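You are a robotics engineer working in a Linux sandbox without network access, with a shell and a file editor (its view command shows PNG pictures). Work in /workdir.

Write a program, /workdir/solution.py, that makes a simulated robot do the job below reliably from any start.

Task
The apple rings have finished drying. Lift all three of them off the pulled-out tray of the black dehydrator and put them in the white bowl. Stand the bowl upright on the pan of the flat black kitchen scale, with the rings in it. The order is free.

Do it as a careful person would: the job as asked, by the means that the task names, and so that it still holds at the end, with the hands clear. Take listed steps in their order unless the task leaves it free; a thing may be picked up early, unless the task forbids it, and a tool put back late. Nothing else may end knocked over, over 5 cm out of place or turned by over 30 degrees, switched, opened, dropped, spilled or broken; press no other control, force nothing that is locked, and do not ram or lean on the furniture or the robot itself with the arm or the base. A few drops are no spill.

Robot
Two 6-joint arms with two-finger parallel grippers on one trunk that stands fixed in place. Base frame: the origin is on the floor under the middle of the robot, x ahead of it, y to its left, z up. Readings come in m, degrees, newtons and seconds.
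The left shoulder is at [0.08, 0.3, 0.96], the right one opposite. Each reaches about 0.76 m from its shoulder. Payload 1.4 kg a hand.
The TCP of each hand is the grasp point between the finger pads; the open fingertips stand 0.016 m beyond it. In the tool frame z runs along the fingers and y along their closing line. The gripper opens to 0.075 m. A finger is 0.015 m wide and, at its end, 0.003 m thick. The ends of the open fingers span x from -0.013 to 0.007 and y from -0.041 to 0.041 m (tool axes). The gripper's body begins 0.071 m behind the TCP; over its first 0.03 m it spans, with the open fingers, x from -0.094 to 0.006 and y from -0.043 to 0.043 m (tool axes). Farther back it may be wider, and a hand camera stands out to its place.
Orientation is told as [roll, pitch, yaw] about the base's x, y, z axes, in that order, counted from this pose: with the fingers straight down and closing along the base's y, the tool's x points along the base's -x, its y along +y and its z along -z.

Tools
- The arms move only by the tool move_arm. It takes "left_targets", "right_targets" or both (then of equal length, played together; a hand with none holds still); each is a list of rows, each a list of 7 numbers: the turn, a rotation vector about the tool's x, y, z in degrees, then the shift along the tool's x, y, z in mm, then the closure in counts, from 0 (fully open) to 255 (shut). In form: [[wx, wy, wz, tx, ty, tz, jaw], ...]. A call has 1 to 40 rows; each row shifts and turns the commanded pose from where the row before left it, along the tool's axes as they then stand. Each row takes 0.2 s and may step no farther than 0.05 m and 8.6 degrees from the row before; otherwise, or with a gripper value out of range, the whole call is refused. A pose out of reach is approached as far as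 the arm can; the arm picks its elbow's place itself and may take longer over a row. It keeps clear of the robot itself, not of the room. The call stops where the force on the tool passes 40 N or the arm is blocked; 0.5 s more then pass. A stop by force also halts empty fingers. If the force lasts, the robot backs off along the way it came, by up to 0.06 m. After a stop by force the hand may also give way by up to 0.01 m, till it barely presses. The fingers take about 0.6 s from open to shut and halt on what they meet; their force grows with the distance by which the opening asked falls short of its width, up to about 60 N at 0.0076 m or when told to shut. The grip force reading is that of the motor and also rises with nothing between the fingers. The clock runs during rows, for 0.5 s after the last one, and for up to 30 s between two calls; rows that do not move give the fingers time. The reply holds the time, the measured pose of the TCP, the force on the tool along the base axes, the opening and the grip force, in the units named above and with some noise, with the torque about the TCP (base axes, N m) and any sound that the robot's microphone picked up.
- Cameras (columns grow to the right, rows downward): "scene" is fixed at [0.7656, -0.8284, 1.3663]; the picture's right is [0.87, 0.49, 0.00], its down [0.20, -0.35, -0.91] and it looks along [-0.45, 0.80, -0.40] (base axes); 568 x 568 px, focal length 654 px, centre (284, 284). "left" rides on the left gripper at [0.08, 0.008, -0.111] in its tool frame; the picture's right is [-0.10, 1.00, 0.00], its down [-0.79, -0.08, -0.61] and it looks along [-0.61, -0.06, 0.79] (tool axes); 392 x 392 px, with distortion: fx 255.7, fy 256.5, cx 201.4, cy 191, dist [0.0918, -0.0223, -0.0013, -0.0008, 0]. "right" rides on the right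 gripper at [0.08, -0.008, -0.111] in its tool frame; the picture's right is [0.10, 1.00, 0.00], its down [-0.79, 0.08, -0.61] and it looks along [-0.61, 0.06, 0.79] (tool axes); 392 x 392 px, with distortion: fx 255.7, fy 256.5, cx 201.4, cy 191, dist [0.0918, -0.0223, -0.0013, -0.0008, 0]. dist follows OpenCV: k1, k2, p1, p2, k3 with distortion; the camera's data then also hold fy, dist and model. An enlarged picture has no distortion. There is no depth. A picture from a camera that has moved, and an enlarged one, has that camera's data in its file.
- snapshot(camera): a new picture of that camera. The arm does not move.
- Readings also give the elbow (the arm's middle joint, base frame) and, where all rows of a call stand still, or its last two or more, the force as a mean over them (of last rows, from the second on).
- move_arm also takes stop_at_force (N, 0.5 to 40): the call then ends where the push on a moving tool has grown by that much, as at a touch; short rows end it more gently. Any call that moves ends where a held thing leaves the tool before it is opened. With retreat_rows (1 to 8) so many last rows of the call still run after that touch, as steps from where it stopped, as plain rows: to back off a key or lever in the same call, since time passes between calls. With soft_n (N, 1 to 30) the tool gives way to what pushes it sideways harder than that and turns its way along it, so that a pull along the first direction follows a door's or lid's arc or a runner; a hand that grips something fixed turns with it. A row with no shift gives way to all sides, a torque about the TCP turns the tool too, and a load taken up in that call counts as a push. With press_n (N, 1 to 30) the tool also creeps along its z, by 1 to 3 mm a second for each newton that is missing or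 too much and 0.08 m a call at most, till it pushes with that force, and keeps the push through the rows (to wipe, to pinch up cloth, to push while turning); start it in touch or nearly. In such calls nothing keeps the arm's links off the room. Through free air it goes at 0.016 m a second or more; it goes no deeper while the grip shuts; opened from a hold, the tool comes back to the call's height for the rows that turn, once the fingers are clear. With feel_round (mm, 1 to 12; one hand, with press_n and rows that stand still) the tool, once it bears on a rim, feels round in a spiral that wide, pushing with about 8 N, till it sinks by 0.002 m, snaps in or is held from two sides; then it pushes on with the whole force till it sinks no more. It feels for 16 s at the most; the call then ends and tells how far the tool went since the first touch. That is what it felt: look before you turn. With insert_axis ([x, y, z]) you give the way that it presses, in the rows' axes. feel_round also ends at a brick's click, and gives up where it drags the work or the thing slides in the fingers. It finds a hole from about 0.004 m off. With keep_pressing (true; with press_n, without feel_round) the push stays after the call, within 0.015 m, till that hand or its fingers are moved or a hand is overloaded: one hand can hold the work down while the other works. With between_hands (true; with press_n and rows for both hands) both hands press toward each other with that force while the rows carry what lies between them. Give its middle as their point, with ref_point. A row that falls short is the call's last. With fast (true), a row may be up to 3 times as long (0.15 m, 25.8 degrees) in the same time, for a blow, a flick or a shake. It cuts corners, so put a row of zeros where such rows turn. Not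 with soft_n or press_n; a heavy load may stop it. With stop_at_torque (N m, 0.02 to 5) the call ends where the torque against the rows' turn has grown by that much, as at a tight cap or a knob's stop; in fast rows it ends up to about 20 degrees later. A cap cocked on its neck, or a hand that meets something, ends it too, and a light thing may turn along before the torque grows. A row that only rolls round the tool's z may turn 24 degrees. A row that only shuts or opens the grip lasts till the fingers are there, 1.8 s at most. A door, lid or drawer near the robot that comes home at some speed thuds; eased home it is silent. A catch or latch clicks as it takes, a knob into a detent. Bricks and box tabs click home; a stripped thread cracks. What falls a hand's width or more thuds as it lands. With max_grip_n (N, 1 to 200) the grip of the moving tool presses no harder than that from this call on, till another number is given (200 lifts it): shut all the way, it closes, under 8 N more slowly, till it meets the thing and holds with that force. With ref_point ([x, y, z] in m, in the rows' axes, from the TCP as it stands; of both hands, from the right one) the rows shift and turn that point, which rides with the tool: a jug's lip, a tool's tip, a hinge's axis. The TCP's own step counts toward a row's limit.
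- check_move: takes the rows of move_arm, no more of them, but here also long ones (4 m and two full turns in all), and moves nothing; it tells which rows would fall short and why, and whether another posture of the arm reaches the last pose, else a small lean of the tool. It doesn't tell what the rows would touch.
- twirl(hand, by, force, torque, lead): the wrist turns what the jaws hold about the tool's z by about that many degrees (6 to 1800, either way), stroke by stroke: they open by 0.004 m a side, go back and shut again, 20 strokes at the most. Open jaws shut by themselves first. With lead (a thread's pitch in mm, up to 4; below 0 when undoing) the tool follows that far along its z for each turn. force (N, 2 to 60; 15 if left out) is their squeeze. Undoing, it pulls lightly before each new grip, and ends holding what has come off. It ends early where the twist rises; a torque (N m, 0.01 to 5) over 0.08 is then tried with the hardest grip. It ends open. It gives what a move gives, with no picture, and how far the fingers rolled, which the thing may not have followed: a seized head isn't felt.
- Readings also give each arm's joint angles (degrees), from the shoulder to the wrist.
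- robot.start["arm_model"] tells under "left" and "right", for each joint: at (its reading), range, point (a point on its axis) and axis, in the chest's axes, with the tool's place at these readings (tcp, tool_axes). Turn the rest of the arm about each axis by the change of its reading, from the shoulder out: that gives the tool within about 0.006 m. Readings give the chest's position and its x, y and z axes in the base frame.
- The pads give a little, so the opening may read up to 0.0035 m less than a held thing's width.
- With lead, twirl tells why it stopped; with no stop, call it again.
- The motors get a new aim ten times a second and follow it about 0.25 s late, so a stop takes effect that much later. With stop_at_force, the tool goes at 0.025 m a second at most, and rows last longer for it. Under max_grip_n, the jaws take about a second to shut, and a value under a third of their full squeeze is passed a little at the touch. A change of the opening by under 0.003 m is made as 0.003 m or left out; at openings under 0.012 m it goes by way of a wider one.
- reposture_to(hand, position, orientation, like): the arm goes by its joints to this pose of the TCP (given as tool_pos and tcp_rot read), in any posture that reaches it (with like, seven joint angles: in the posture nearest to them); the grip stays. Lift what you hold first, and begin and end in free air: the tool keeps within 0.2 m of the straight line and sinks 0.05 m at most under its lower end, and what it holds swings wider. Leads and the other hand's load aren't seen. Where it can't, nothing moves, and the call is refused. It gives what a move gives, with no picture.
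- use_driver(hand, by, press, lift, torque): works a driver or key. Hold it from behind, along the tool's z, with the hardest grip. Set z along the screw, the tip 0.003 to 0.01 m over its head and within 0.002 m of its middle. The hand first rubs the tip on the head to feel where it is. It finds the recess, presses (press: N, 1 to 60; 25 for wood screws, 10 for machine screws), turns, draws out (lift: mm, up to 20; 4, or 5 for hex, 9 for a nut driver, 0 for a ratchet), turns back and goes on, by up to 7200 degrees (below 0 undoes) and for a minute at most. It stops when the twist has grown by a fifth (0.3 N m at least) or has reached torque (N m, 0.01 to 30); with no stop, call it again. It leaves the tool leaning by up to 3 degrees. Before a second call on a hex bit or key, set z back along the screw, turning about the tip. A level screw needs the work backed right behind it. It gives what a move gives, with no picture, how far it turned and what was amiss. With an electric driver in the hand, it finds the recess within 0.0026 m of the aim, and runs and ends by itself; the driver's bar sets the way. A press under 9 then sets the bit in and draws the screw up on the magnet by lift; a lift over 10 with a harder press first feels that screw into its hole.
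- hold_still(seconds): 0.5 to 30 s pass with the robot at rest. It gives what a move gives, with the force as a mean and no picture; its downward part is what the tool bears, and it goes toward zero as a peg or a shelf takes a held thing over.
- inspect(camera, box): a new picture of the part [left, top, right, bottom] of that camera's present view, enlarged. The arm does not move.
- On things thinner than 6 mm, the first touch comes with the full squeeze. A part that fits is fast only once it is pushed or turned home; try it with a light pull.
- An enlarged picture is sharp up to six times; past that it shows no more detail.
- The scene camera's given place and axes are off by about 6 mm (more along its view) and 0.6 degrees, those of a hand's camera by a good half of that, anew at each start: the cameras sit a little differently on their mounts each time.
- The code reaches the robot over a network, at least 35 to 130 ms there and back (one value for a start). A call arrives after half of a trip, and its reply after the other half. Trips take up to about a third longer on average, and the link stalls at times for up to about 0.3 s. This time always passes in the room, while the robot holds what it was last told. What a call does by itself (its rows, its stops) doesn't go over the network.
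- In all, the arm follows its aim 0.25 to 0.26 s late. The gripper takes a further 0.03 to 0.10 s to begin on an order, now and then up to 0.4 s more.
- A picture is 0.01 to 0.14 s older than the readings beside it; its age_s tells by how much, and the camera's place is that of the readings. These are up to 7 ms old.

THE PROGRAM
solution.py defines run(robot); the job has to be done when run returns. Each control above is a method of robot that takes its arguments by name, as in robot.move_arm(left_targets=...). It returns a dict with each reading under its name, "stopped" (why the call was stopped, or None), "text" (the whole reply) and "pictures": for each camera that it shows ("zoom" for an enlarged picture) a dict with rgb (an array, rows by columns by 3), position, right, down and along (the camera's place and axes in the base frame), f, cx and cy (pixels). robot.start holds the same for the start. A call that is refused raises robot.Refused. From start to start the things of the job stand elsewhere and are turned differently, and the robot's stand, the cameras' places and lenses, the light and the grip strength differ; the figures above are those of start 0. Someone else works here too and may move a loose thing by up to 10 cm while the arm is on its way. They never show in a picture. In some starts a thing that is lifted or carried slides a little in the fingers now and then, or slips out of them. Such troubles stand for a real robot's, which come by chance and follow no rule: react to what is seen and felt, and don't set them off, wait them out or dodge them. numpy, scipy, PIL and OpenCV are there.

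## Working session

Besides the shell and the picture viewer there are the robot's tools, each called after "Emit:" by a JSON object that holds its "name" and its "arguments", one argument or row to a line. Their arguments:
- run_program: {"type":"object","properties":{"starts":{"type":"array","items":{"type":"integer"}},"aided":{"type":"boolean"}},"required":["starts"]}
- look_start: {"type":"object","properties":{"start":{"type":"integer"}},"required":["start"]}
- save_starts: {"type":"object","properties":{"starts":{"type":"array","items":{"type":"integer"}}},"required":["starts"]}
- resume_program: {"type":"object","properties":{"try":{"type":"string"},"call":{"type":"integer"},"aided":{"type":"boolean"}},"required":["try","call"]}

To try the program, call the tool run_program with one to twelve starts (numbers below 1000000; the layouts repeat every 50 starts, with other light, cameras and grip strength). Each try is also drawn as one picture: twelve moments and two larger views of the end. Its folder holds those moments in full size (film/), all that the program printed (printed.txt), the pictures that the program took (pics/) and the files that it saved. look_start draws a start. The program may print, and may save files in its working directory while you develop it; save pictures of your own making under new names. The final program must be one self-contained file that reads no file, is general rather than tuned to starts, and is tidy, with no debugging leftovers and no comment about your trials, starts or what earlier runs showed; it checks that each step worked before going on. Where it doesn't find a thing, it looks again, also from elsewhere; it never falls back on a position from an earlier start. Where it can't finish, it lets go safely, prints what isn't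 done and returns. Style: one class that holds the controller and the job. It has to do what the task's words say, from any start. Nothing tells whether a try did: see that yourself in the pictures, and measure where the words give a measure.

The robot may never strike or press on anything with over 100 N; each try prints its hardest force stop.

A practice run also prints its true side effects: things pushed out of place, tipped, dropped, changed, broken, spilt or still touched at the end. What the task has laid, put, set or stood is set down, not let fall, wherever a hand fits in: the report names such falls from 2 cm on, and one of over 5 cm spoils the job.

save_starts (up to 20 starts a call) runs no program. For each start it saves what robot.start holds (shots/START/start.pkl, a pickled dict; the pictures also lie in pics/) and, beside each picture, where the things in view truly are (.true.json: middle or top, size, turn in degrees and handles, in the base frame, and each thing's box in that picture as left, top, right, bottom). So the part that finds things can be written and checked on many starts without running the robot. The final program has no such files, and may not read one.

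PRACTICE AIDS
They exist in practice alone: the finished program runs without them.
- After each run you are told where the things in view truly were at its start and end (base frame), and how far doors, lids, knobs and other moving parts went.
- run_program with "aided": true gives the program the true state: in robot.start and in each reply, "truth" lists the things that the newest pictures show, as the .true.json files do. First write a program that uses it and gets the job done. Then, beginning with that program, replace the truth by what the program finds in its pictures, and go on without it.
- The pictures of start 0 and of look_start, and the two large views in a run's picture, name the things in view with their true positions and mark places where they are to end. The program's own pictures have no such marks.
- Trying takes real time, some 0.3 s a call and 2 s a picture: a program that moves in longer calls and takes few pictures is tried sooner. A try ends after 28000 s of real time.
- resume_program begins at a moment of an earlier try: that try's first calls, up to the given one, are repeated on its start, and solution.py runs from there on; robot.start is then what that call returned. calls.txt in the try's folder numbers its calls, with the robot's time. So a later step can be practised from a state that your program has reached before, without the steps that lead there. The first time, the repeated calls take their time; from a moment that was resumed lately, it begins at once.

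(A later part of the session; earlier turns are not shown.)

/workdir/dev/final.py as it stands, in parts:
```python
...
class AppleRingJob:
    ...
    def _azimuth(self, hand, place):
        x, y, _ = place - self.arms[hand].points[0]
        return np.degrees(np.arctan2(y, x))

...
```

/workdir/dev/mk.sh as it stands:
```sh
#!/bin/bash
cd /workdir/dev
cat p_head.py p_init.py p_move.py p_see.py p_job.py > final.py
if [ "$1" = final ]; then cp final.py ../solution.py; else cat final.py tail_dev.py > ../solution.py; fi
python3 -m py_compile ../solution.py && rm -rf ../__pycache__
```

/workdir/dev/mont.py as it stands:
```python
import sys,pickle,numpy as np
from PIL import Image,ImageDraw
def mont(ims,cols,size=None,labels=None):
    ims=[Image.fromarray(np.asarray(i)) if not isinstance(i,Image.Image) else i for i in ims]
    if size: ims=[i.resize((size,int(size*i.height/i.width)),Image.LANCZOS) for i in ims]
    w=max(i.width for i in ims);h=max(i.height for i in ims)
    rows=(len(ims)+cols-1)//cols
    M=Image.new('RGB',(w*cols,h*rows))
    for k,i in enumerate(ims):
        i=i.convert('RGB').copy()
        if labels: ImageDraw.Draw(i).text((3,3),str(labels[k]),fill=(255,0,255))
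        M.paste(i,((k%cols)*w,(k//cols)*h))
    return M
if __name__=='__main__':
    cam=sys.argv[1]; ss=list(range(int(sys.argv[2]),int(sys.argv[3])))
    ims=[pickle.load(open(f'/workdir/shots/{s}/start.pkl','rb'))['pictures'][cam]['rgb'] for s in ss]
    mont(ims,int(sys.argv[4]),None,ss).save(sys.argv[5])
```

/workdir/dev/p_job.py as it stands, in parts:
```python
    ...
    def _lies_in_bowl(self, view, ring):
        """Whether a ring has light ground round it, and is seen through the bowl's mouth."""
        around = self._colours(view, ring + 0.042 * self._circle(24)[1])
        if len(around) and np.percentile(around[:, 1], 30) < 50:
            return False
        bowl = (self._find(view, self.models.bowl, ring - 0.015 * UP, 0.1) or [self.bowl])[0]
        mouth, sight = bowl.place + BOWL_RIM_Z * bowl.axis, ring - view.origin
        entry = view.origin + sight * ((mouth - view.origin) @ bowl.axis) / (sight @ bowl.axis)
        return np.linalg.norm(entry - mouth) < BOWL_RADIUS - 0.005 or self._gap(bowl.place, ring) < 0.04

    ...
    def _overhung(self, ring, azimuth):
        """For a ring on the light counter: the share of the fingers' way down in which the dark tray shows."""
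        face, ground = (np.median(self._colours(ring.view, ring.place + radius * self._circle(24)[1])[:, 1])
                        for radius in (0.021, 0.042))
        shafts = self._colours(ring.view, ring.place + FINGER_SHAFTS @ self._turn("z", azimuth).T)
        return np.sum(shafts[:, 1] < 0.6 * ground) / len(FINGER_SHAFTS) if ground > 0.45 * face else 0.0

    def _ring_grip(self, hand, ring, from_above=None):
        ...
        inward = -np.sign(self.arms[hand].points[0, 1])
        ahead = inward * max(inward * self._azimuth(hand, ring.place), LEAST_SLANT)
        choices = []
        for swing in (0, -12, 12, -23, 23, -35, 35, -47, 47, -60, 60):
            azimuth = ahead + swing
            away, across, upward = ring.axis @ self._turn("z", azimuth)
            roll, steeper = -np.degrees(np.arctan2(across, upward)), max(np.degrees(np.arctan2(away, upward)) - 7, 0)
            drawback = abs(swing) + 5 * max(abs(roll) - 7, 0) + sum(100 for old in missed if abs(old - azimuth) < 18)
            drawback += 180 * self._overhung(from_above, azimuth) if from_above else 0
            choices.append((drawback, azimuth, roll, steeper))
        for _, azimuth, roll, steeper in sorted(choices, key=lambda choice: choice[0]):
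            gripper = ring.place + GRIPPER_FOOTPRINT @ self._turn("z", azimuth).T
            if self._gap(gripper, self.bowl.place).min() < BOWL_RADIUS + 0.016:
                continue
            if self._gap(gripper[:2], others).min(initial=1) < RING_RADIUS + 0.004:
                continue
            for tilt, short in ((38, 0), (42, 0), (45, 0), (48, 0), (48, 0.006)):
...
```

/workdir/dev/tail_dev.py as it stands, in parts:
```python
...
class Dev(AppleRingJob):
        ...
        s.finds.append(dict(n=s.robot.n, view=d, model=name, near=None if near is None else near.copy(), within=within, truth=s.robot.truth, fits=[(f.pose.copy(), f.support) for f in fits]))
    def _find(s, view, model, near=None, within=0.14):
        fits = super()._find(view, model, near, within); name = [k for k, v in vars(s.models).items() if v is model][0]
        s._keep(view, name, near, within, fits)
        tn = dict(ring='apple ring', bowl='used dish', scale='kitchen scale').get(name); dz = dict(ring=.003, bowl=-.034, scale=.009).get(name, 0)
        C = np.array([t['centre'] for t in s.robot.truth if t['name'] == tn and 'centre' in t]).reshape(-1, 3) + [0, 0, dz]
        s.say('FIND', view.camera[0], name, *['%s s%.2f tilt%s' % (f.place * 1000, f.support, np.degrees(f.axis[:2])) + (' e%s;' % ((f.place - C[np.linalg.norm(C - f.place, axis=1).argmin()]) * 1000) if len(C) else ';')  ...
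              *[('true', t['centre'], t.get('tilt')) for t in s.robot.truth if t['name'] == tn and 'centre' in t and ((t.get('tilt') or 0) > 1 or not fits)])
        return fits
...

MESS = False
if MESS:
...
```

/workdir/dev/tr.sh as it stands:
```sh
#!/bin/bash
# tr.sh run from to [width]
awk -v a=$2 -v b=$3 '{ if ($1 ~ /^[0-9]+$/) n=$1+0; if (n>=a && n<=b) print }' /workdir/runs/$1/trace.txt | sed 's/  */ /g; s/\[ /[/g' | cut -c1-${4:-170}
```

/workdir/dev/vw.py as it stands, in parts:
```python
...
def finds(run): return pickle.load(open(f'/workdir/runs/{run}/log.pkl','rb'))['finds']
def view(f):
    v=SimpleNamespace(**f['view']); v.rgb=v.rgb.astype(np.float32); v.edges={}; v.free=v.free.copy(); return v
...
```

```bash
cd /workdir/dev; sed -i 's/def _find(s, view, model, near=None, within=0.14):/def _find(s, view, model, near=None, within=0.14, slope=0.0):/; s/fits = super()._find(view, model, near, within); name/fits = super()._find(view, model, near, within, slope); name/' tail_dev.py; ./mk.sh; cat oh.py; ./tr.sh 027_start281 150 260 200 | cut -c1-170 | head -90
```

```text
import sys,glob,pickle,numpy as np,collections
from vw import *
n=0;m=0
for d in sorted(glob.glob('/workdir/runs/0[12]*')):
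    run=d.split('/')[-1]
    if int(run[:3])<14 or run[:3]=='021': continue
    try: fs=finds(run)
    except Exception as e: continue
    for f in fs:
        if f['model']!='ring' or f['view']['camera']=='scene': continue
        T=[t for t in f['truth'] if t['name']=='apple ring' and 'centre' in t]
        if not T or not f['fits']: continue
        v=view(f)
        for pose,s in f['fits']:
            dist=np.linalg.norm(pose[:3]-v.origin)
            t=min(T,key=lambda t:np.linalg.norm(np.array(t['centre'])-pose[:3]))
            if np.linalg.norm(np.array(t['centre'])-pose[:3])>0.03 or dist>0.3: continue
            r=SimpleNamespace(view=v,place=pose[:3]); sg=1 if v.camera=='right' else -1
            o=np.array([J._overhung(r,sg*a) for a in range(-20,101,15)])
            n+=1
            if o.any() and t['centre'][1]>-0.075: print(run,f['n'],v.camera[0],t['centre'],t.get('tilt'),'d%.2f'%dist,np.int32(o*12+.5))
print(n)
152 t255 go r [465.5 -123.2 1005.6] tilt15 n3 err [2.3 0.6 -3.9] 0.5deg trail [11.2 6.4 26.7] w10.0
153 t255 HELD s0.55 foot [-2.1 55.9 72.2] tilt [0. -0.6] ([0.535, -0.104, 0.974], 0)
154 t258 go r [482.8 -278.1 1005.6] tilt15 n1 err [-0.6 4.4 1.7] 1.7deg trail [11.8 2. 25. ] w10.0
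155 t258 HELD s0.67 foot [-2.3 55.8 72.2] tilt [-0.4 -2.3] ([0.552, -0.274, 0.98], 3)
155 t258 beneath [551.9 -282.5 933.1] s0.78
156 t260 go r [480.4 -279.5 1005.6] tilt15 n1 err [1.6 2.3 2.1] 0.7deg trail [10.3 -0.3 23. ] w10.0
159 t266 grip r 38 -> w37.9 F0.0
160 t267 go r [470.9 -276.4 1047. ] tilt15 n1 err [0.6 -0.2 -0.2] 0.3deg trail [1. 0.3 1.6] w37.9
161 t269 grip r 75 -> w74.8 F0.1
162 t272 go r [490.7 -278.7 1102.1] tilt30 n1 err [0.8 -0.8 -0.3] 0.6deg trail [0.1 1.2 1.8] w74.8
163 t272 FIND r bowl [553.8 -276.8 933.9] s0.92 tilt[-0.7 0.5] e[2.8 1.2 5.9];
164 t275 go r [422.1 -280.5 1089.5] tilt20 n1 err [3.6 0. -0.7] 0.3deg trail [-3.4 1.1 2.6] w74.8
165 t275 FIND r scale [532.9 -279. 927.5] s0.79 tilt[1. -0.7] e[2.9 1. -0.5];
165 t275 SHOWS True
165 t275 SHOWS True
165 t275 _LOOK_FOR_RINGS
166 t282 go r [299.8 -300. 1055. ] tilt15 n1 err [-0.8 2.8 2.1] 0.5deg trail [-2.6 -1.7 0.5] w74.8
167 t282 FIND s ring [555.1 -39. 929.1] s0.98 tilt[-1.1 -0.9] e[17.1 -21. 13.1]; ('true', [0.538, -0.018, 0.913], 180)
168 t285 go l [484.9 -4.2 1047.3] tilt35 n1 err [2.5 2. 1.7] 1.1deg trail [-1.5 -2.8 -0.8] w75.0
169 t285 FIND l ring ('true', [0.538, -0.018, 0.913], 180) ('true', [0.552, -0.282, 0.945], 0) ('true', [0.552, -0.279, 0.939], 0)
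170 t292 go l [457.6 102.5 1059. ] tilt25 n1 err [2. -5.1 -3.3] 0.5deg trail [-3.5 2.3 2.5] w75.0
171 t292 FIND l ring ('true', [0.538, -0.018, 0.913], 180) ('true', [0.552, -0.282, 0.945], 0) ('true', [0.552, -0.279, 0.939], 0)
172 t300 go l [503.8 289.1 1059. ] tilt25 n1 err [-3.2 2.6 5. ] 0.3deg trail [-0.3 -0.2 -2.5] w75.0
173 t300 FIND l ring ('true', [0.538, -0.018, 0.913], 180) ('true', [0.552, -0.282, 0.945], 0) ('true', [0.552, -0.279, 0.939], 0)
174 t309 go l [348.8 -37.2 1059. ] tilt25 n1 err [0.4 0.1 -0.5] 0.7deg trail [-0.7 -0.4 -2. ] w75.0
175 t309 FIND l ring [546.1 -23.4 910.4] s0.64 tilt[-1.9 -0.2] e[8.1 -5.4 -5.6]; ('true', [0.538, -0.018, 0.913], 180)
176 t312 go l [299.8 300. 1055. ] tilt15 n1 err [3.2 0.5 -0.9] 0.7deg trail [-3.9 -0.9 -1.1] w75.0
176 t312 _PICK_RING right
176 t312 grip r 75 -> w74.8 F0.2
177 t314 go r [485.2 -49.2 1035. ] tilt30 n1 err [-4.7 -1.2 3.9] 0.9deg trail [2.6 -0.3 -2.7] w74.8
178 t314 FIND r ring [535.3 -14.6 925.6] s0.80 tilt[-0.8 -1.5] e[-2.7 3.4 9.6]; ('true', [0.538, -0.018, 0.913], 180)
178 t314 FIND r bowl ('true', [0.551, -0.278, 0.962], 0)
179 t318 go r [536.6 -15.9 1035. ] tilt38 n1 err [0.8 1.2 3. ] 0.4deg trail [1.8 -1.5 -5.7] w74.8
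181 t320 go r [536.6 -15.9 975.7] tilt38 n2 err [-0.9 0.6 -1.4] 0.2deg trail [1.9 -2.3 8.2] w74.8
182 t320 FIND r ring [535. -15. 925.4] s0.90 tilt[-0.4 0.2] e[-3. 3. 9.4]; ('true', [0.538, -0.018, 0.913], 180)
182 t320 FIND r bowl ('true', [0.551, -0.278, 0.962], 0)
184 t327 go r [534.8 -14.4 953.7] tilt38 n2 err [0.6 -0.1 2.6] 0.4deg trail [-0. -1.1 1.3] w74.8
185 t327 FIND r ring [534.4 -14. 924.9] s0.82 tilt[0. -0.] e[-3.6 4. 8.9]; ('true', [0.538, -0.018, 0.913], 180)
185 t327 FIND r bowl ('true', [0.551, -0.278, 0.962], 0)
191 t338 go r [534.6 -13.4 932.2] tilt38 n6 err [2.2 0.9 22.8] 0.5deg trail [-13.8 -6.1 -31.8] w74.8
192 t338 !! the fingers did not come down round the ring
192 t338 _CLEAR_HANDS
192 t338 grip l 75 -> w75.0 F0.0
194 t340 go r [536.8 -12.5 1035. ] tilt38 n2 err [-1.7 -0.3 -9.9] 1.7deg trail [2.6 -1.4 6.6] w74.8
194 t340 grip r 75 -> w74.8 F0.1
195 t343 go r [299.8 -300. 1055. ] tilt15 n1 err [4.4 -1.1 8.4] 1.4deg trail [-1.8 -0.3 -1.8] w74.8
195 t343 _PICK_RING right
195 t343 grip r 75 -> w74.8 F0.0
196 t345 go r [484.9 -36.4 1045. ] tilt30 n1 err [-3.6 -0.5 2.3] 0.8deg trail [1.9 0.3 -4.1] w74.8
197 t345 FIND r ring [532.3 -17.2 925.5] s0.80 tilt[0.4 -0.9] e[-5.7 0.8 9.5]; ('true', [0.538, -0.018, 0.913], 180)
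197 t345 FIND r bowl ('true', [0.551, -0.278, 0.962], 0)
198 t350 go r [538.9 -20.7 1035. ] tilt38 n1 err [-16.4 -7.2 -1.2] 0.6deg trail [2.7 -1.6 -2.9] w74.8
199 t351 go r [538.9 -20.7 976.1] tilt38 n1 err [-0.1 -0.6 2.7] 0.6deg trail [2.9 -1. -5.5] w74.8
200 t351 FIND r ring [536.5 -17.1 922.3] s0.80 tilt[-1.1 0.7] e[-1.5 0.9 6.3]; ('true', [0.538, -0.018, 0.913], 180)
200 t351 FIND r bowl ('true', [0.551, -0.278, 0.962], 0)
202 t358 go r [535.2 -15.7 949.4] tilt38 n2 err [2.2 -2.6 -0.7] 0.4deg trail [-2.5 5. -2.9] w74.8
203 t358 FIND r ring [534.7 -12.3 922.6] s0.89 tilt[0.1 0.4] e[-3.3 5.7 6.6]; ('true', [0.538, -0.018, 0.913], 180)
203 t358 FIND r bowl ('true', [0.551, -0.278, 0.962], 0)
209 t367 go r [534.6 -11.3 929.2] tilt38 n6 err [0.6 1.5 17.9] 0.5deg trail [-7.3 2.1 -26.9] w74.8
210 t367 !! the fingers did not come down round the ring
210 t367 _CLEAR_HANDS
210 t367 grip l 75 -> w75.0 F0.0
213 t371 go r [535.2 -9.8 1035. ] tilt38 n3 err [-12. -7.9 -2. ] 0.3deg trail [1.1 -1. 7.6] w74.8
213 t371 grip r 75 -> w74.8 F0.1
214 t374 go r [299.8 -300. 1055. ] tilt15 n1 err [3.5 0.2 7.2] 1.3deg trail [-2.4 -1.2 0.4] w74.8
214 t374 _PICK_RING right
214 t374 grip r 75 -> w74.8 F0.0
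215 t376 go r [482.2 -32.1 1043. ] tilt30 n1 err [-1.3 -2.6 2.8] 1.2deg trail [-1.1 1.3 -2.4] w74.8
216 t376 FIND r ring [531.5 -16.3 923.9] s0.97 tilt[1. -1.2] e[-6.5 1.7 7.9]; ('true', [0.538, -0.018, 0.913], 180)
216 t376 FIND r bowl ('true', [0.551, -0.278, 0.962], 0)
217 t381 go r [542.3 -22.2 1035. ] tilt42 n1 err [-48.9 -24.7 -2.1] 0.8deg trail [1. -1. -0.3] w74.8
223 t386 go r [542.3 -22.2 973.5] tilt42 n6 err [-12.2 -7.2 11. ] 1.4deg trail [0.7 -1. -5.9] w74.8
224 t386 FIND r ring [536.2 -18. 922.5] s0.85 tilt[-1.2 1.5] e[-1.8 0. 6.5]; ('true', [0.538, -0.018, 0.913], 180)
224 t386 FIND r bowl ('true', [0.551, -0.278, 0.962], 0)
225 t392 go r [535. -16.1 948.6] tilt42 n1 err [-1.2 -1.3 0.3] 0.4deg trail [1.9 0.3 -6.2] w74.8
226 t392 FIND r ring [534.9 -14.6 921.8] s0.91 tilt[0.4 0.2] e[-3.1 3.4 5.8]; ('true', [0.538, -0.018, 0.913], 180)
226 t392 FIND r bowl ('true', [0.551, -0.278, 0.962], 0)
226 t392 !! a ring is not where it was seen
226 t392 _CLEAR_HANDS
226 t392 grip l 75 -> w75.0 F0.0
230 t400 go r [533.8 -17.4 1035. ] tilt42 n4 err [-43.5 -26.7 -1.6] 0.4deg trail [2. 1.1 0.1] w74.8
230 t400 grip r 75 -> w74.8 F0.0
231 t403 go r [299.8 -300. 1055. ] tilt15 n1 err [4.7 2.9 0.1] 1.1deg trail [-2.7 -1.8 -0. ] w74.8
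231 t403 _LOOK_FOR_RINGS
232 t403 FIND s ring [554.1 -37. 927.8] s0.97 tilt[-1.1 -0.7] e[16.1 -19. 11.8]; ('true', [0.538, -0.018, 0.913], 180)
233 t406 go l [483.9 -2.3 1047.3] tilt35 n1 err [-0.2 0.8 3.1] 0.8deg trail [-1.1 -1.9 -2.7] w75.0
234 t406 FIND l ring [524.7 -17.8 928.8] s0.71 tilt[4.1 -0.9] e[-13.3 0.2 12.8]; ('true', [0.538, -0.018, 0.913], 180)
234 t406 FIND l bowl ('true', [0.551, -0.278, 0.962], 0)
235 t412 go l [299.8 300. 1055. ] tilt15 n1 err [1.6 -2.3 -2.4] 0.6deg trail [-2.7 0.4 -0.3] w75.0
235 t412 _PICK_RING right
```

```bash
cd /workdir/dev; cat > t2.py <<'E'
from vw import *
import glob
for d in sorted(glob.glob('/workdir/runs/027*')):
    run=d.split('/')[-1]
    try: fs=finds(run)
    except Exception: continue
    for f in fs:
        if f['model']!='ring' or f['view']['camera']=='scene' or f['within']<0.3 or f['near'] is None or not f['fits']: continue
        v=view(f); pose=f['fits'][0][0]
        if pose[2]>0.93: continue
        r=SimpleNamespace(view=v,place=pose[:3]); hand=v.camera
        inward=-np.sign(J.arms[hand].points[0,1]); ahead=inward*max(inward*J._azimuth(hand,r.place),20)
        sw=np.array([-23,-12,0,12,23,35,47,60])*inward
        o=np.array([J._overhung(r,ahead+a) for a in sw])
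        print(run,f['n'],hand[0],pose[:3]*1000,np.int32(ahead+sw),np.int32(o*12+.5))
E
python3 t2.py
```

```text
027_start275 75 l [587.3 304.2 926.6] [  3  -8 -20 -32 -43 -55 -67 -80] [0 0 0 0 0 0 0 0]
027_start281 178 r [535.3 -14.6 925.6] [ 7 18 30 42 53 65 77 90] [7 6 6 6 6 5 6 8]
027_start281 197 r [532.3 -17.2 925.5] [ 7 18 30 42 53 65 77 90] [6 6 5 6 6 5 5 7]
027_start281 216 r [531.5 -16.3 923.9] [ 8 19 31 43 54 66 78 91] [6 6 6 6 6 5 3 4]
027_start281 237 r [530.9 -16.9 925.2] [ 8 19 31 43 54 66 78 91] [7 6 6 6 6 5 3 4]
027_start281 259 r [534.4 -16.  925.2] [ 7 18 30 42 53 65 77 90] [7 6 6 6 6 5 3 4]
027_start282 80 l [485.8 147.  928.2] [  3  -8 -20 -32 -43 -55 -67 -80] [0 0 0 0 0 0 0 0]
027_start282 102 l [486.9 250.6 929.4] [  3  -8 -20 -32 -43 -55 -67 -80] [0 0 0 0 0 0 0 0]
027_start284 255 r [535.5 -26.1 920.1] [ 6 17 29 41 52 64 76 89] [6 6 6 6 6 5 3 2]
027_start286 123 r [502.7 -38.5 917.6] [ 7 18 30 42 53 65 77 90] [6 6 6 6 5 3 1 1]
027_start286 142 r [496.7 -33.1 920.6] [ 8 19 31 43 54 66 78 91] [6 6 6 4 2 1 0 0]
027_start287 134 l [415.8  56.5 910.3] [-11 -22 -34 -46 -57 -69 -81 -94] [0 1 3 5 6 6 7 6]
027_start288 99 l [587.2 300.3 928.9] [  3  -8 -20 -32 -43 -55 -67 -80] [0 0 0 0 0 0 0 0]
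027_start289 136 r [546.  -36.9 923.1] [ 5 16 28 40 51 63 75 88] [6 6 6 6 6 4 3 2]
027_start289 153 r [547.6 -38.8 924.1] [ 5 16 28 40 51 63 75 88] [6 6 6 6 6 4 2 2]
027_start289 168 r [549.9 -39.  925.9] [ 5 16 28 40 51 63 75 88] [6 6 6 6 6 5 2 2]
027_start301 72 l [537.2 299.1 928.1] [  3  -8 -20 -32 -43 -55 -67 -80] [0 0 0 0 0 0 0 0]
027_start301 172 r [501.  -20.5 923.9] [ 9 20 32 44 55 67 79 92] [7 6 6 5 3 2 1 2]
```

```bash
cd /workdir/dev; python3 - <<'E'
s=open('p_job.py').read()
s=s.replace("drawback += 180 * self._overhung","drawback += 300 * self._overhung")
old='''        entry = view.origin + sight * ((mouth - view.origin) @ bowl.axis) / (sight @ bowl.axis)
'''
new='''        entry = view.origin + sight * max((mouth - view.origin) @ bowl.axis / (sight @ bowl.axis), 0)
'''
assert old in s
s=s.replace(old,new)
open('p_job.py','w').write(s)
E
sed -i 's/^MESS = False/MESS = True/' tail_dev.py; ./mk.sh; awk 'length>120' final.py
```

```text
(no output)
```

Emit:
{"name": "run_program", "arguments": {
  "starts": [281,285,302,303,304,305,306,307],
  "aided": true
}}

```text
start 281: the program ran to its end; ended at 229 s after 170 calls; force stops 0; side effects: none; picture: runs/029_start281/film.png
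truly, at the start (base frame, m): apple ring middle [0.54, 0.195, 0.931], turned -90.0 degrees; apple ring middle [0.54, 0.3, 0.931], turned -90.0 degrees; apple ring middle [0.525, 0.11, 0.931], turned -90.0 degrees; used dish middle [0.532, -0.102, 0.944], turned -3.0 degrees; kitchen scale pan top [0.548, -0.28, 0.928], turned -90.0 degrees; kitchen scale tare button middle [0.444, -0.335, 0.929], slid to -0.0 (shut 0.0, open 0.002); kitchen scale middle [0.53, -0.28, 0.919], turned -90.0 degrees; top left unit drawer middle [0.608, 0.43, 0.781], slid to 0.0 (shut 0.0, open 0.475); bottom drying tray middle [0.657, 0.2, 0.931], turned -180.0 degrees; second left unit drawer middle [0.608, 0.43, 0.637], slid to -0.0 (shut 0.0, open 0.475); right middle cupboard door middle [0.409, -0.495, 0.511], turned to 0.0 degrees (shut 0.0, open 108.0)
truly, at the end (base frame, m): apple ring middle [0.558, -0.287, 0.951], turned -91.0 degrees; used dish middle [0.553, -0.274, 0.962], turned -28.0 degrees; kitchen scale tare button middle [0.444, -0.335, 0.929], slid to -0.0 (shut 0.0, open 0.002); kitchen scale middle [0.53, -0.28, 0.919], turned -90.0 degrees; bottom drying tray middle [0.657, 0.2, 0.931], turned -180.0 degrees
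truly, parts that move: kitchen scale tare button slides from 0 (shut) to 2 (open) mm: -0 at the start, -0 to -0 on the way, -0 at the end; top left unit drawer slides from 0 (shut) to 475 (open) mm: 0 at the start, 0 to 0 on the way, 0 at the end; second left unit drawer slides from 0 (shut) to 475 (open) mm: -0 at the start, -0 to -0 on the way, -0 at the end; right middle cupboard door turns from 0 (shut) to 108 (open) degrees: 0 at the start, 0 to 0 on the way, 0 at the end; dehydrator door turns from 0 (shut) to 192 (open) degrees: 192 at the start, 192 to 192 on the way, 192 at the end
Trying again, as DROPPED ring at 0.090.
calls 170 pics 48 t 225.5 cal [True, True]

start 285: the program ran to its end; ended at 259 s after 204 calls; force stops 0; side effects: none; picture: runs/029_start285/film.png
truly, at the start (base frame, m): apple ring middle [0.54, 0.145, 0.931], turned -90.0 degrees; apple ring middle [0.54, 0.25, 0.931], turned -90.0 degrees; apple ring middle [0.525, 0.06, 0.931], turned -90.0 degrees; used dish middle [0.525, -0.141, 0.944], turned 89.0 degrees; kitchen scale pan top [0.548, -0.33, 0.928], turned -90.0 degrees; kitchen scale tare button middle [0.444, -0.385, 0.929], slid to -0.0 (shut 0.0, open 0.002); kitchen scale middle [0.53, -0.33, 0.919], turned -90.0 degrees; top left unit drawer middle [0.608, 0.38, 0.781], slid to 0.0 (shut 0.0, open 0.475); bottom drying tray middle [0.657, 0.15, 0.931], turned -180.0 degrees; second left unit drawer middle [0.608, 0.38, 0.637], slid to -0.0 (shut 0.0, open 0.475); cutting board middle [0.68, 0.525, 0.917], turned -87.0 degrees; left middle cupboard door middle [0.409, -0.095, 0.511], turned to 0.0 degrees (shut 0.0, open 108.0)
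truly, at the end (base frame, m): apple ring middle [0.559, -0.334, 0.951], turned -146.0 degrees; used dish top [0.556, -0.328, 0.936], turned 53.0 degrees; apple ring middle [0.557, -0.331, 0.945], turned -146.0 degrees; apple ring middle [0.557, -0.329, 0.939], turned -153.0 degrees; used dish middle [0.556, -0.328, 0.962], turned 53.0 degrees; kitchen scale pan top [0.548, -0.33, 0.928], turned -90.0 degrees; kitchen scale tare button middle [0.444, -0.385, 0.929], slid to -0.0 (shut 0.0, open 0.002); kitchen scale middle [0.53, -0.33, 0.919], turned -90.0 degrees; bottom drying tray middle [0.658, 0.15, 0.931], turned -180.0 degrees
truly, parts that move: kitchen scale tare button slides from 0 (shut) to 2 (open) mm: -0 at the start, -0 to -0 on the way, -0 at the end; top left unit drawer slides from 0 (shut) to 475 (open) mm: 0 at the start, 0 to 0 on the way, 0 at the end; second left unit drawer slides from 0 (shut) to 475 (open) mm: -0 at the start, -0 to -0 on the way, -0 at the end; left middle cupboard door turns from 0 (shut) to 108 (open) degrees: 0 at the start, 0 to 0 on the way, 0 at the end; dehydrator door turns from 0 (shut) to 192 (open) degrees: 192 at the start, 192 to 192 on the way, 192 at the end
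Trying again, as DROPPED ring at 0.098.
calls 204 pics 57 t 255.2 cal [True, True]

start 302: the program ran to its end; ended at 340 s after 226 calls; force stops 0; side effects: none; picture: runs/029_start302/film.png
truly, at the start (base frame, m): apple ring middle [0.54, 0.195, 0.931], turned -90.0 degrees; used dish top [0.528, -0.101, 0.918], turned 176.0 degrees; apple ring middle [0.54, 0.3, 0.931], turned -90.0 degrees; apple ring middle [0.525, 0.11, 0.931], turned -90.0 degrees; used dish middle [0.528, -0.101, 0.944], turned 176.0 degrees; kitchen scale pan top [0.548, -0.28, 0.928], turned -90.0 degrees; kitchen scale tare button middle [0.444, -0.335, 0.929], slid to -0.0 (shut 0.0, open 0.002); kitchen scale middle [0.53, -0.28, 0.919], turned -90.0 degrees; top left unit drawer middle [0.608, 0.43, 0.781], slid to 0.0 (shut 0.0, open 0.475); bottom drying tray middle [0.657, 0.2, 0.931], turned -180.0 degrees; second left unit drawer middle [0.608, 0.43, 0.637], slid to -0.0 (shut 0.0, open 0.475); right middle cupboard door middle [0.409, -0.495, 0.511], turned to 0.0 degrees (shut 0.0, open 108.0)
truly, at the end (base frame, m): apple ring middle [0.564, -0.282, 0.951], turned -102.0 degrees; used dish top [0.56, -0.279, 0.936], turned 153.0 degrees; apple ring middle [0.565, -0.28, 0.945], turned -146.0 degrees; apple ring middle [0.561, -0.28, 0.939], turned -149.0 degrees; used dish middle [0.56, -0.279, 0.962], turned 153.0 degrees; kitchen scale pan top [0.548, -0.28, 0.928], turned -90.0 degrees; kitchen scale tare button middle [0.444, -0.335, 0.929], slid to -0.0 (shut 0.0, open 0.002); kitchen scale middle [0.53, -0.28, 0.919], turned -90.0 degrees; bottom drying tray middle [0.657, 0.2, 0.931], turned -180.0 degrees
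truly, parts that move: kitchen scale tare button slides from 0 (shut) to 2 (open) mm: -0 at the start, -0 to -0 on the way, -0 at the end; top left unit drawer slides from 0 (shut) to 475 (open) mm: 0 at the start, 0 to 0 on the way, 0 at the end; second left unit drawer slides from 0 (shut) to 475 (open) mm: -0 at the start, -0 to -0 on the way, -0 at the end; right middle cupboard door turns from 0 (shut) to 108 (open) degrees: 0 at the start, 0 to 0 on the way, 0 at the end; dehydrator door turns from 0 (shut) to 192 (open) degrees: 192 at the start, 192 to 192 on the way, 192 at the end; left middle cupboard door turns from 0 (shut) to 108 (open) degrees: 0 at the start, 0 to 0 on the way, 0 at the end
Trying again, as the left hand cannot reach into the bowl.
Trying again, as DROPPED ring at 0.100.
calls 226 pics 60 t 333.6 cal [True, True]

start 303: the program ran to its end; ended at 842 s after 430 calls; force stops 0; side effects: none; picture: runs/029_start303/film.png
truly, at the start (base frame, m): apple ring middle [0.54, 0.195, 0.931], turned -90.0 degrees; apple ring middle [0.54, 0.3, 0.931], turned -90.0 degrees; apple ring middle [0.525, 0.11, 0.931], turned -90.0 degrees; used dish middle [0.481, -0.1, 0.944], turned 7.0 degrees; kitchen scale pan top [0.548, -0.28, 0.928], turned -90.0 degrees; kitchen scale tare button middle [0.444, -0.335, 0.929], slid to -0.0 (shut 0.0, open 0.002); kitchen scale middle [0.53, -0.28, 0.919], turned -90.0 degrees; top left unit drawer middle [0.608, 0.43, 0.781], slid to 0.0 (shut 0.0, open 0.475); bottom drying tray middle [0.657, 0.2, 0.931], turned -180.0 degrees; second left unit drawer middle [0.608, 0.43, 0.637], slid to -0.0 (shut 0.0, open 0.475); right middle cupboard door middle [0.409, -0.495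, 0.511], turned to 0.0 degrees (shut 0.0, open 108.0)
truly, at the end (base frame, m): apple ring middle [0.558, -0.28, 0.945], turned 104.0 degrees; apple ring middle [0.532, -0.015, 0.913], turned -64.0 degrees; used dish middle [0.559, -0.279, 0.962], turned -20.0 degrees; kitchen scale pan top [0.548, -0.28, 0.928], turned -90.0 degrees; kitchen scale tare button middle [0.444, -0.335, 0.929], slid to -0.0 (shut 0.0, open 0.002); kitchen scale middle [0.53, -0.28, 0.919], turned -90.0 degrees; bottom drying tray middle [0.644, 0.193, 0.931], turned -176.0 degrees; dehydrator door middle [0.697, 0.2, 1.243], turned to 192.0 degrees (shut 0.0, open 192.0)
truly, parts that move: kitchen scale tare button slides from 0 (shut) to 2 (open) mm: -0 at the start, -0 to -0 on the way, -0 at the end; top left unit drawer slides from 0 (shut) to 475 (open) mm: 0 at the start, 0 to 0 on the way, 0 at the end; second left unit drawer slides from 0 (shut) to 475 (open) mm: -0 at the start, -0 to -0 on the way, -0 at the end; right middle cupboard door turns from 0 (shut) to 108 (open) degrees: 0 at the start, 0 to 0 on the way, 0 at the end; dehydrator door turns from 0 (shut) to 192 (open) degrees: 192 at the start, 192 to 192 on the way, 192 at the end; left middle cupboard door turns from 0 (shut) to 108 (open) degrees: 0 at the start, 0 to 0 on the way, 0 at the end; dehydrator timer dial turns from 0 (shut) to 270 (open) degrees: 0 at the start, 0 to 0 on the way, 0 at the end
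Trying again, as the left arm stopped: stopped in row 7 (left hand): the held thing left the tool; the commanded pose is now the measured one.
Trying again, as DROPPED ring at 0.097.
Trying again, as the left hand cannot get at a ring.
Trying again, as the bowl does not sit well in the fingers.
Trying again, as the ring is not between the fingers.
Trying again, as the fingers did not come down round the ring.
Trying again, as the right arm stopped: stopped in row 7 (right hand): the held thing left the tool; the commanded pose is now the measured one.
Trying again, as the fingers did not come down round the ring.
Trying again, as the fingers did not come down round the ring.
Trying again, as the fingers did not come down round the ring.
Trying again, as a ring is not where it was seen.
Trying again, as a ring is not where it was seen.
Not done: 1 of the rings could not be put in the bowl.
calls 430 pics 126 t 841.5 cal [True, True]

start 304: the program ran to its end; ended at 339 s after 230 calls; force stops 0; side effects: none; picture: runs/029_start304/film.png
truly, at the start (base frame, m): apple ring middle [0.54, 0.145, 0.931], turned -90.0 degrees; apple ring middle [0.54, 0.25, 0.931], turned -90.0 degrees; apple ring middle [0.525, 0.06, 0.931], turned -90.0 degrees; used dish middle [0.523, -0.147, 0.944], turned 7.0 degrees; kitchen scale pan top [0.548, -0.33, 0.928], turned -90.0 degrees; kitchen scale tare button middle [0.444, -0.385, 0.929], slid to -0.0 (shut 0.0, open 0.002); kitchen scale middle [0.53, -0.33, 0.919], turned -90.0 degrees; top left unit drawer middle [0.608, 0.38, 0.781], slid to 0.0 (shut 0.0, open 0.475); bottom drying tray middle [0.657, 0.15, 0.931], turned -180.0 degrees; second left unit drawer middle [0.608, 0.38, 0.637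], slid to -0.0 (shut 0.0, open 0.475); cutting board middle [0.68, 0.525, 0.917], turned -87.0 degrees; left middle cupboard door middle [0.409, -0.095, 0.511], turned to 0.0 degrees (shut 0.0, open 108.0)
truly, at the end (base frame, m): apple ring middle [0.553, -0.334, 0.939], turned -152.0 degrees; used dish top [0.553, -0.332, 0.936], turned -29.0 degrees; apple ring middle [0.554, -0.338, 0.945], turned -158.0 degrees; apple ring middle [0.555, -0.345, 0.951], turned -116.0 degrees; used dish middle [0.553, -0.332, 0.962], turned -29.0 degrees; kitchen scale pan top [0.548, -0.33, 0.928], turned -90.0 degrees; kitchen scale tare button middle [0.444, -0.385, 0.929], slid to -0.0 (shut 0.0, open 0.002); kitchen scale middle [0.53, -0.33, 0.919], turned -90.0 degrees; bottom drying tray middle [0.657, 0.15, 0.931], turned -180.0 degrees
truly, parts that move: kitchen scale tare button slides from 0 (shut) to 2 (open) mm: -0 at the start, -0 to -0 on the way, -0 at the end; top left unit drawer slides from 0 (shut) to 475 (open) mm: 0 at the start, 0 to 0 on the way, 0 at the end; second left unit drawer slides from 0 (shut) to 475 (open) mm: -0 at the start, -0 to -0 on the way, -0 at the end; left middle cupboard door turns from 0 (shut) to 108 (open) degrees: 0 at the start, 0 to 0 on the way, 0 at the end; dehydrator door turns from 0 (shut) to 192 (open) degrees: 192 at the start, 192 to 192 on the way, 192 at the end
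Trying again, as DROPPED ring at 0.103.
Trying again, as the fingers did not come down round the ring.
calls 230 pics 67 t 339.1 cal [True, True]

start 305: the program ran to its end; ended at 263 s after 188 calls; force stops 0; side effects: none; picture: runs/029_start305/film.png
truly, at the start (base frame, m): apple ring middle [0.54, 0.195, 0.931], turned -90.0 degrees; apple ring middle [0.54, 0.3, 0.931], turned -90.0 degrees; apple ring middle [0.525, 0.11, 0.931], turned -90.0 degrees; used dish middle [0.526, -0.106, 0.944], turned 2.0 degrees; kitchen scale pan top [0.548, -0.28, 0.928], turned -90.0 degrees; kitchen scale tare button middle [0.444, -0.335, 0.929], slid to -0.0 (shut 0.0, open 0.002); kitchen scale middle [0.53, -0.28, 0.919], turned -90.0 degrees; top left unit drawer middle [0.608, 0.43, 0.781], slid to 0.0 (shut 0.0, open 0.475); bottom drying tray middle [0.657, 0.2, 0.931], turned -180.0 degrees; second left unit drawer middle [0.608, 0.43, 0.637], slid to -0.0 (shut 0.0, open 0.475); right middle cupboard door middle [0.409, -0.495, 0.511], turned to 0.0 degrees (shut 0.0, open 108.0)
truly, at the end (base frame, m): apple ring middle [0.561, -0.286, 0.951], turned -55.0 degrees; apple ring middle [0.562, -0.284, 0.945], turned -148.0 degrees; used dish middle [0.557, -0.281, 0.962], turned -28.0 degrees; kitchen scale tare button middle [0.444, -0.335, 0.929], slid to -0.0 (shut 0.0, open 0.002); kitchen scale middle [0.53, -0.28, 0.919], turned -90.0 degrees; bottom drying tray middle [0.657, 0.2, 0.931], turned 180.0 degrees; top left unit drawer middle [0.608, 0.43, 0.781], slid to 0.0 (shut 0.0, open 0.475)
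truly, parts that move: kitchen scale tare button slides from 0 (shut) to 2 (open) mm: -0 at the start, -0 to -0 on the way, -0 at the end; top left unit drawer slides from 0 (shut) to 475 (open) mm: 0 at the start, 0 to 0 on the way, 0 at the end; second left unit drawer slides from 0 (shut) to 475 (open) mm: -0 at the start, -0 to -0 on the way, -0 at the end; right middle cupboard door turns from 0 (shut) to 108 (open) degrees: 0 at the start, 0 to 0 on the way, 0 at the end; dehydrator door turns from 0 (shut) to 192 (open) degrees: 192 at the start, 192 to 192 on the way, 192 at the end; left middle cupboard door turns from 0 (shut) to 108 (open) degrees: 0 at the start, 0 to 0 on the way, 0 at the end
Trying again, as DROPPED ring at 0.092.
calls 188 pics 55 t 258.4 cal [True, True]

start 306: the program ran to its end; ended at 329 s after 236 calls; force stops 0; side effects: none; picture: runs/029_start306/film.png
truly, at the start (base frame, m): apple ring middle [0.54, 0.195, 0.931], turned -90.0 degrees; used dish top [0.506, -0.098, 0.918], turned -86.0 degrees; apple ring middle [0.54, 0.3, 0.931], turned -90.0 degrees; apple ring middle [0.525, 0.11, 0.931], turned -90.0 degrees; used dish middle [0.506, -0.098, 0.944], turned -86.0 degrees; kitchen scale pan top [0.548, -0.28, 0.928], turned -90.0 degrees; kitchen scale tare button middle [0.444, -0.335, 0.929], slid to -0.0 (shut 0.0, open 0.002); kitchen scale middle [0.53, -0.28, 0.919], turned -90.0 degrees; top left unit drawer middle [0.608, 0.43, 0.781], slid to 0.0 (shut 0.0, open 0.475); bottom drying tray middle [0.657, 0.2, 0.931], turned -180.0 degrees; second left unit drawer middle [0.608, 0.43, 0.637], slid to -0.0 (shut 0.0, open 0.475); right middle cupboard door middle [0.409,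 -0.495, 0.511], turned to 0.0 degrees (shut 0.0, open 108.0)
truly, at the end (base frame, m): apple ring middle [0.562, -0.284, 0.951], turned -154.0 degrees; apple ring middle [0.55, -0.288, 0.945], turned -170.0 degrees; used dish middle [0.55, -0.283, 0.962], turned -108.0 degrees; kitchen scale pan top [0.548, -0.28, 0.928], turned -90.0 degrees; kitchen scale tare button middle [0.444, -0.335, 0.929], slid to -0.0 (shut 0.0, open 0.002); kitchen scale middle [0.53, -0.28, 0.919], turned -90.0 degrees; bottom drying tray middle [0.657, 0.2, 0.931], turned -180.0 degrees
truly, parts that move: kitchen scale tare button slides from 0 (shut) to 2 (open) mm: -0 at the start, -0 to -0 on the way, -0 at the end; top left unit drawer slides from 0 (shut) to 475 (open) mm: 0 at the start, 0 to 0 on the way, 0 at the end; second left unit drawer slides from 0 (shut) to 475 (open) mm: -0 at the start, -0 to -0 on the way, -0 at the end; right middle cupboard door turns from 0 (shut) to 108 (open) degrees: 0 at the start, 0 to 0 on the way, 0 at the end; dehydrator door turns from 0 (shut) to 192 (open) degrees: 192 at the start, 192 to 192 on the way, 192 at the end; left middle cupboard door turns from 0 (shut) to 108 (open) degrees: 0 at the start, 0 to 0 on the way, 0 at the end
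Trying again, as DROPPED ring at 0.096.
Trying again, as the left arm stopped: stopped in row 3 (left hand): the held thing left the tool; the commanded pose is now the measured one.
calls 236 pics 66 t 325.6 cal [True, True]

start 307: the program ran to its end; ended at 214 s after 168 calls; force stops 0; side effects: none; picture: runs/029_start307/film.png
truly, at the start (base frame, m): apple ring middle [0.54, 0.145, 0.931], turned -90.0 degrees; used dish top [0.479, -0.144, 0.918], turned -173.0 degrees; apple ring middle [0.54, 0.25, 0.931], turned -90.0 degrees; apple ring middle [0.525, 0.06, 0.931], turned -90.0 degrees; used dish middle [0.479, -0.144, 0.944], turned -173.0 degrees; kitchen scale pan top [0.548, -0.33, 0.928], turned -90.0 degrees; kitchen scale tare button middle [0.444, -0.385, 0.929], slid to -0.0 (shut 0.0, open 0.002); kitchen scale middle [0.53, -0.33, 0.919], turned -90.0 degrees; top left unit drawer middle [0.608, 0.38, 0.781], slid to 0.0 (shut 0.0, open 0.475); bottom drying tray middle [0.657, 0.15, 0.931], turned -180.0 degrees; second left unit drawer middle [0.608, 0.38, 0.637], slid to -0.0 (shut 0.0, open 0.475); left middle cupboard door middle [0.409, -0.095, 0.511], turned to 0.0 degrees (shut 0.0, open 108.0); cutting board middle [0.68, 0.525, 0.917], turned -87.0 degrees
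truly, at the end (base frame, m): apple ring middle [0.555, -0.342, 0.951], turned -135.0 degrees; used dish middle [0.557, -0.331, 0.962], turned 163.0 degrees; kitchen scale tare button middle [0.444, -0.385, 0.929], slid to -0.0 (shut 0.0, open 0.002); kitchen scale middle [0.53, -0.33, 0.919], turned -90.0 degrees; bottom drying tray middle [0.657, 0.15, 0.931], turned -180.0 degrees
truly, parts that move: kitchen scale tare button slides from 0 (shut) to 2 (open) mm: -0 at the start, -0 to -0 on the way, -0 at the end; top left unit drawer slides from 0 (shut) to 475 (open) mm: 0 at the start, 0 to 0 on the way, 0 at the end; second left unit drawer slides from 0 (shut) to 475 (open) mm: -0 at the start, -0 to -0 on the way, -0 at the end; left middle cupboard door turns from 0 (shut) to 108 (open) degrees: 0 at the start, 0 to 0 on the way, 0 at the end; dehydrator door turns from 0 (shut) to 192 (open) degrees: 192 at the start, 192 to 192 on the way, 192 at the end
Trying again, as DROPPED ring at 0.092.
calls 168 pics 45 t 209.7 cal [True, True]
```

```bash
cd /workdir/dev; grep -n '!!\|TEXT\|_PICK_RING\|_CARRY\|_WEIGH\|_BRING' ../runs/029_start303/trace.txt | cut -c1-150; echo; grep -n '!!' ../runs/029_start302/trace.txt; ./tr.sh 029_start302 20 75 170
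```

```text
20:15 t20 _PICK_RING left
37:      TEXT time: 43.8 | left_tool_pos: [0.4894, -0.0215, 1.0233] | left_tcp_rot: [-0.6, -39.3, -37.7] | left_wrist_force: [5.4, -3.9, 3.0] | left_w
38:36 t44  !! the left arm stopped: stopped in row 7 (left hand): the held thing left the tool; the commanded pose is now the measured one
45:40 t51 _PICK_RING left
68:70 t84 _PICK_RING left
105:106 t166 _PICK_RING left
109:108 t172  !! the left hand cannot get at a ring
114:109 t180 _WEIGH_BOWL
120:114 t194  _CARRY_BOWL
133:130 t215   !! the bowl does not sit well in the fingers
134:130 t215  !! the bowl does not sit well in the fingers
142:139 t235 _WEIGH_BOWL
147:143 t244  _CARRY_BOWL
178:175 t306 _PICK_RING right
192:198 t356  !! the ring is not between the fingers
199:203 t368 _PICK_RING right
228:234 t428  !! the fingers did not come down round the ring
234:237 t433 _PICK_RING right
256:      TEXT time: 467.4 | left_tool_pos: [0.3031, 0.2966, 1.0538] | left_tcp_rot: [-1.2, -15.9, -0.4] | left_wrist_force: [0.6, -0.1, 0.3] | left_w
258:256 t467   !! the right arm stopped: stopped in row 7 (right hand): the held thing left the tool; the commanded pose is now the measured one
259:256 t467  !! the right arm stopped: stopped in row 7 (right hand): the held thing left the tool; the commanded pose is now the measured one
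271:263 t480 _PICK_RING right
284:279 t506  !! the fingers did not come down round the ring
290:282 t511 _PICK_RING right
302:298 t534  !! the fingers did not come down round the ring
308:301 t539 _PICK_RING right
321:316 t566  !! the fingers did not come down round the ring
327:320 t573 _PICK_RING right
331:322 t575  !! a ring is not where it was seen
342:327 t597 _PICK_RING right
397:387 t725 _PICK_RING right
401:389 t727  !! a ring is not where it was seen
439:421 t822 _BRING_BOWL

21:15 t22  !! the left hand cannot reach into the bowl
20 t31 FIND s scale [516.5 -274.3 927.7] s0.82 tilt[0.5 -0.9] e[-13.5 5.7 -0.3];
21 t37 go r [402.7 -275.2 1079.9] tilt20 n1 err [-2.6 -0.5 -0.2] 0.4deg trail [-0. 2.3 -0.6] w75.0
22 t37 FIND r scale [535.8 -275.3 924.1] s0.74 tilt[0.6 -0.3] e[5.8 4.7 -3.9];
23 t43 go r [518.3 -148.2 1074.4] tilt40 n1 err [-6.7 -1.3 -2.7] 1.0deg trail [6.6 3.7 2.1] w75.0
24 t43 FIND r bowl [605.3 -118.8 914.7] s0.91 tilt[-1. 0.2] e[4.3 3.2 4.7];
24 t43 _CARRY_BOWL
25 t46 grip r 45 -> w44.9 F0.1
26 t49 go r [524. -144.4 1035. ] tilt20 n1 err [4.9 3.6 5.3] 1.3deg trail [-0.1 -1.1 -3.7] w44.9
29 t51 go r [524. -144.4 1022.1] tilt20 n3 err [-1.2 -0.7 2.5] 0.4deg trail [1. -0.4 1.2] w44.9
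30 t51 FIND r bowl [599. -120. 910.6] s0.93 tilt[1. 0.1] e[-2. 2. 0.6];
32 t54 go r [533.8 -142.2 968. ] tilt20 n2 err [0.7 0.7 -0.7] 0.1deg trail [-0.4 -0.4 -6.5] w44.9
33 t56 grip r 0 -> w11.1 F55.8
34 t56 HELD s0.74 foot [-0.6 53.7 73. ] tilt [-2. -5.] ([0.604, -0.127, 0.947], 5)
39 t62 go r [531.5 -138.1 984.5] tilt16 n5 err [0.4 0.3 -1.5] 0.2deg trail [9.8 5.4 28.2] w11.1
40 t62 HELD s0.72 foot [-1.4 53. 72.8] tilt [0.2 0.9] ([0.602, -0.125, 0.958], 1)
42 t66 go r [395.5 -87.7 984.5] tilt16 n2 err [-0.7 -1.4 3.7] 0.6deg trail [9.4 10.2 15.8] w11.1
43 t66 HELD s0.76 foot [-0.8 53.6 73. ] tilt [-0.6 0.6] ([0.46, -0.061, 0.965], 1)
46 t71 grip r 38 -> w38.0 F0.0
47 t73 go r [384.5 -91.6 1025. ] tilt17 n1 err [0.1 -2.2 -5. ] 0.9deg trail [0.1 3. 6. ] w38.0
48 t74 grip r 75 -> w75.0 F0.1
49 t75 go r [384.3 -93.6 1035. ] tilt16 n1 err [0.5 0. 6.3] 1.0deg trail [-0.1 2.8 -0.4] w75.0
50 t78 go r [412. -76.3 1082.1] tilt25 n1 err [1.3 -0.7 1.4] 0.8deg trail [-1.5 3.5 -1.8] w75.0
51 t78 FIND r bowl [462.4 -53.5 913.8] s0.93 tilt[-0.3 -0.6] e[2.4 6.5 3.8];
52 t81 go r [300. -300.2 1055. ] tilt15 n1 err [4.5 1.9 -3.4] 0.7deg trail [-6. 1.6 1.6] w75.0
53 t84 go l [406.8 -15.8 1080.8] tilt30 n1 err [-3.2 3.7 3. ] 0.7deg trail [-0.4 -3.2 -2.1] w75.0
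54 t84 FIND l bowl [455. -67.7 918.8] s0.95 tilt[0.4 0.1] e[-5. -7.7 8.8];
54 t84 _HOVER_OVER_BOWL left
55 t84 FIND s bowl [454.8 -66.2 923.4] s0.81 tilt[0.8 -0.7] e[-5.2 -6.2 13.4];
57 t88 go l [450.9 -35.4 1019.5] tilt34 n2 err [0.5 0.2 -4.3] 0.5deg trail [1. 0.5 -3.9] w75.0
58 t88 FIND l bowl [457.7 -67.2 920.9] s0.77 tilt[0. -0.] e[-2.3 -7.2 10.9];
58 t88 _PICK_RING left
58 t88 grip l 75 -> w75.0 F0.1
59 t89 go l [451.4 -35.2 1035. ] tilt34 n1 err [0.1 0.5 2.3] 0.6deg trail [0.9 -0. -6.2] w75.0
61 t92 go l [467.6 123.8 1065.7] tilt25 n2 err [1.7 -0.1 -0.5] 0.1deg trail [-0. 1.2 8.6] w75.0
62 t92 FIND l ring [535.2 193.4 945.3] s0.97 tilt[-0.6 1.1] e[-4.8 -1.6 11.3]; [524. 108.5 940.3] s0.96 tilt[-2.6 0.5] e[-1. -1.5 6.3];
62 t92 FIND l bowl ('true', [0.46, -0.06, 0.944], 0)
63 t96 go l [512.2 112.1 1035. ] tilt38 n1 err [-1.8 -2.9 2.7] 0.4deg trail [1.8 4.1 5.9] w75.0
64 t97 go l [512.2 112.1 998.7] tilt38 n1 err [-0.5 -0.3 3.7] 0.5deg trail [2.3 4.4 2.2] w75.0
65 t97 FIND l ring [522.9 106.5 943. ] s0.96 tilt[0.5 -0.3] e[-2.1 -3.5 9. ]; [532.8 192.4 947.6] s0.96 tilt[2.2 0. ] e[-7.2 -2.6 13.6];
70 t102 go l [517.2 108.8 976. ] tilt38 n5 err [1.8 -0.4 -0.2] 0.2deg trail [1. 0.2 9.2] w75.0
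71 t102 FIND l ring [523.8 104.3 944.2] s0.97 tilt[0.1 -0. ] e[-1.2 -5.7 10.2]; [535.5 189.7 946.6] s0.90 tilt[1.2 0. ] e[-4.5 -5.3 12.6];
75 t106 go l [517.7 106.8 955.1] tilt38 n4 err [-0.3 -0.3 -0.3] 0.1deg trail [-0.5 -0.6 -5.9] w75.0
```

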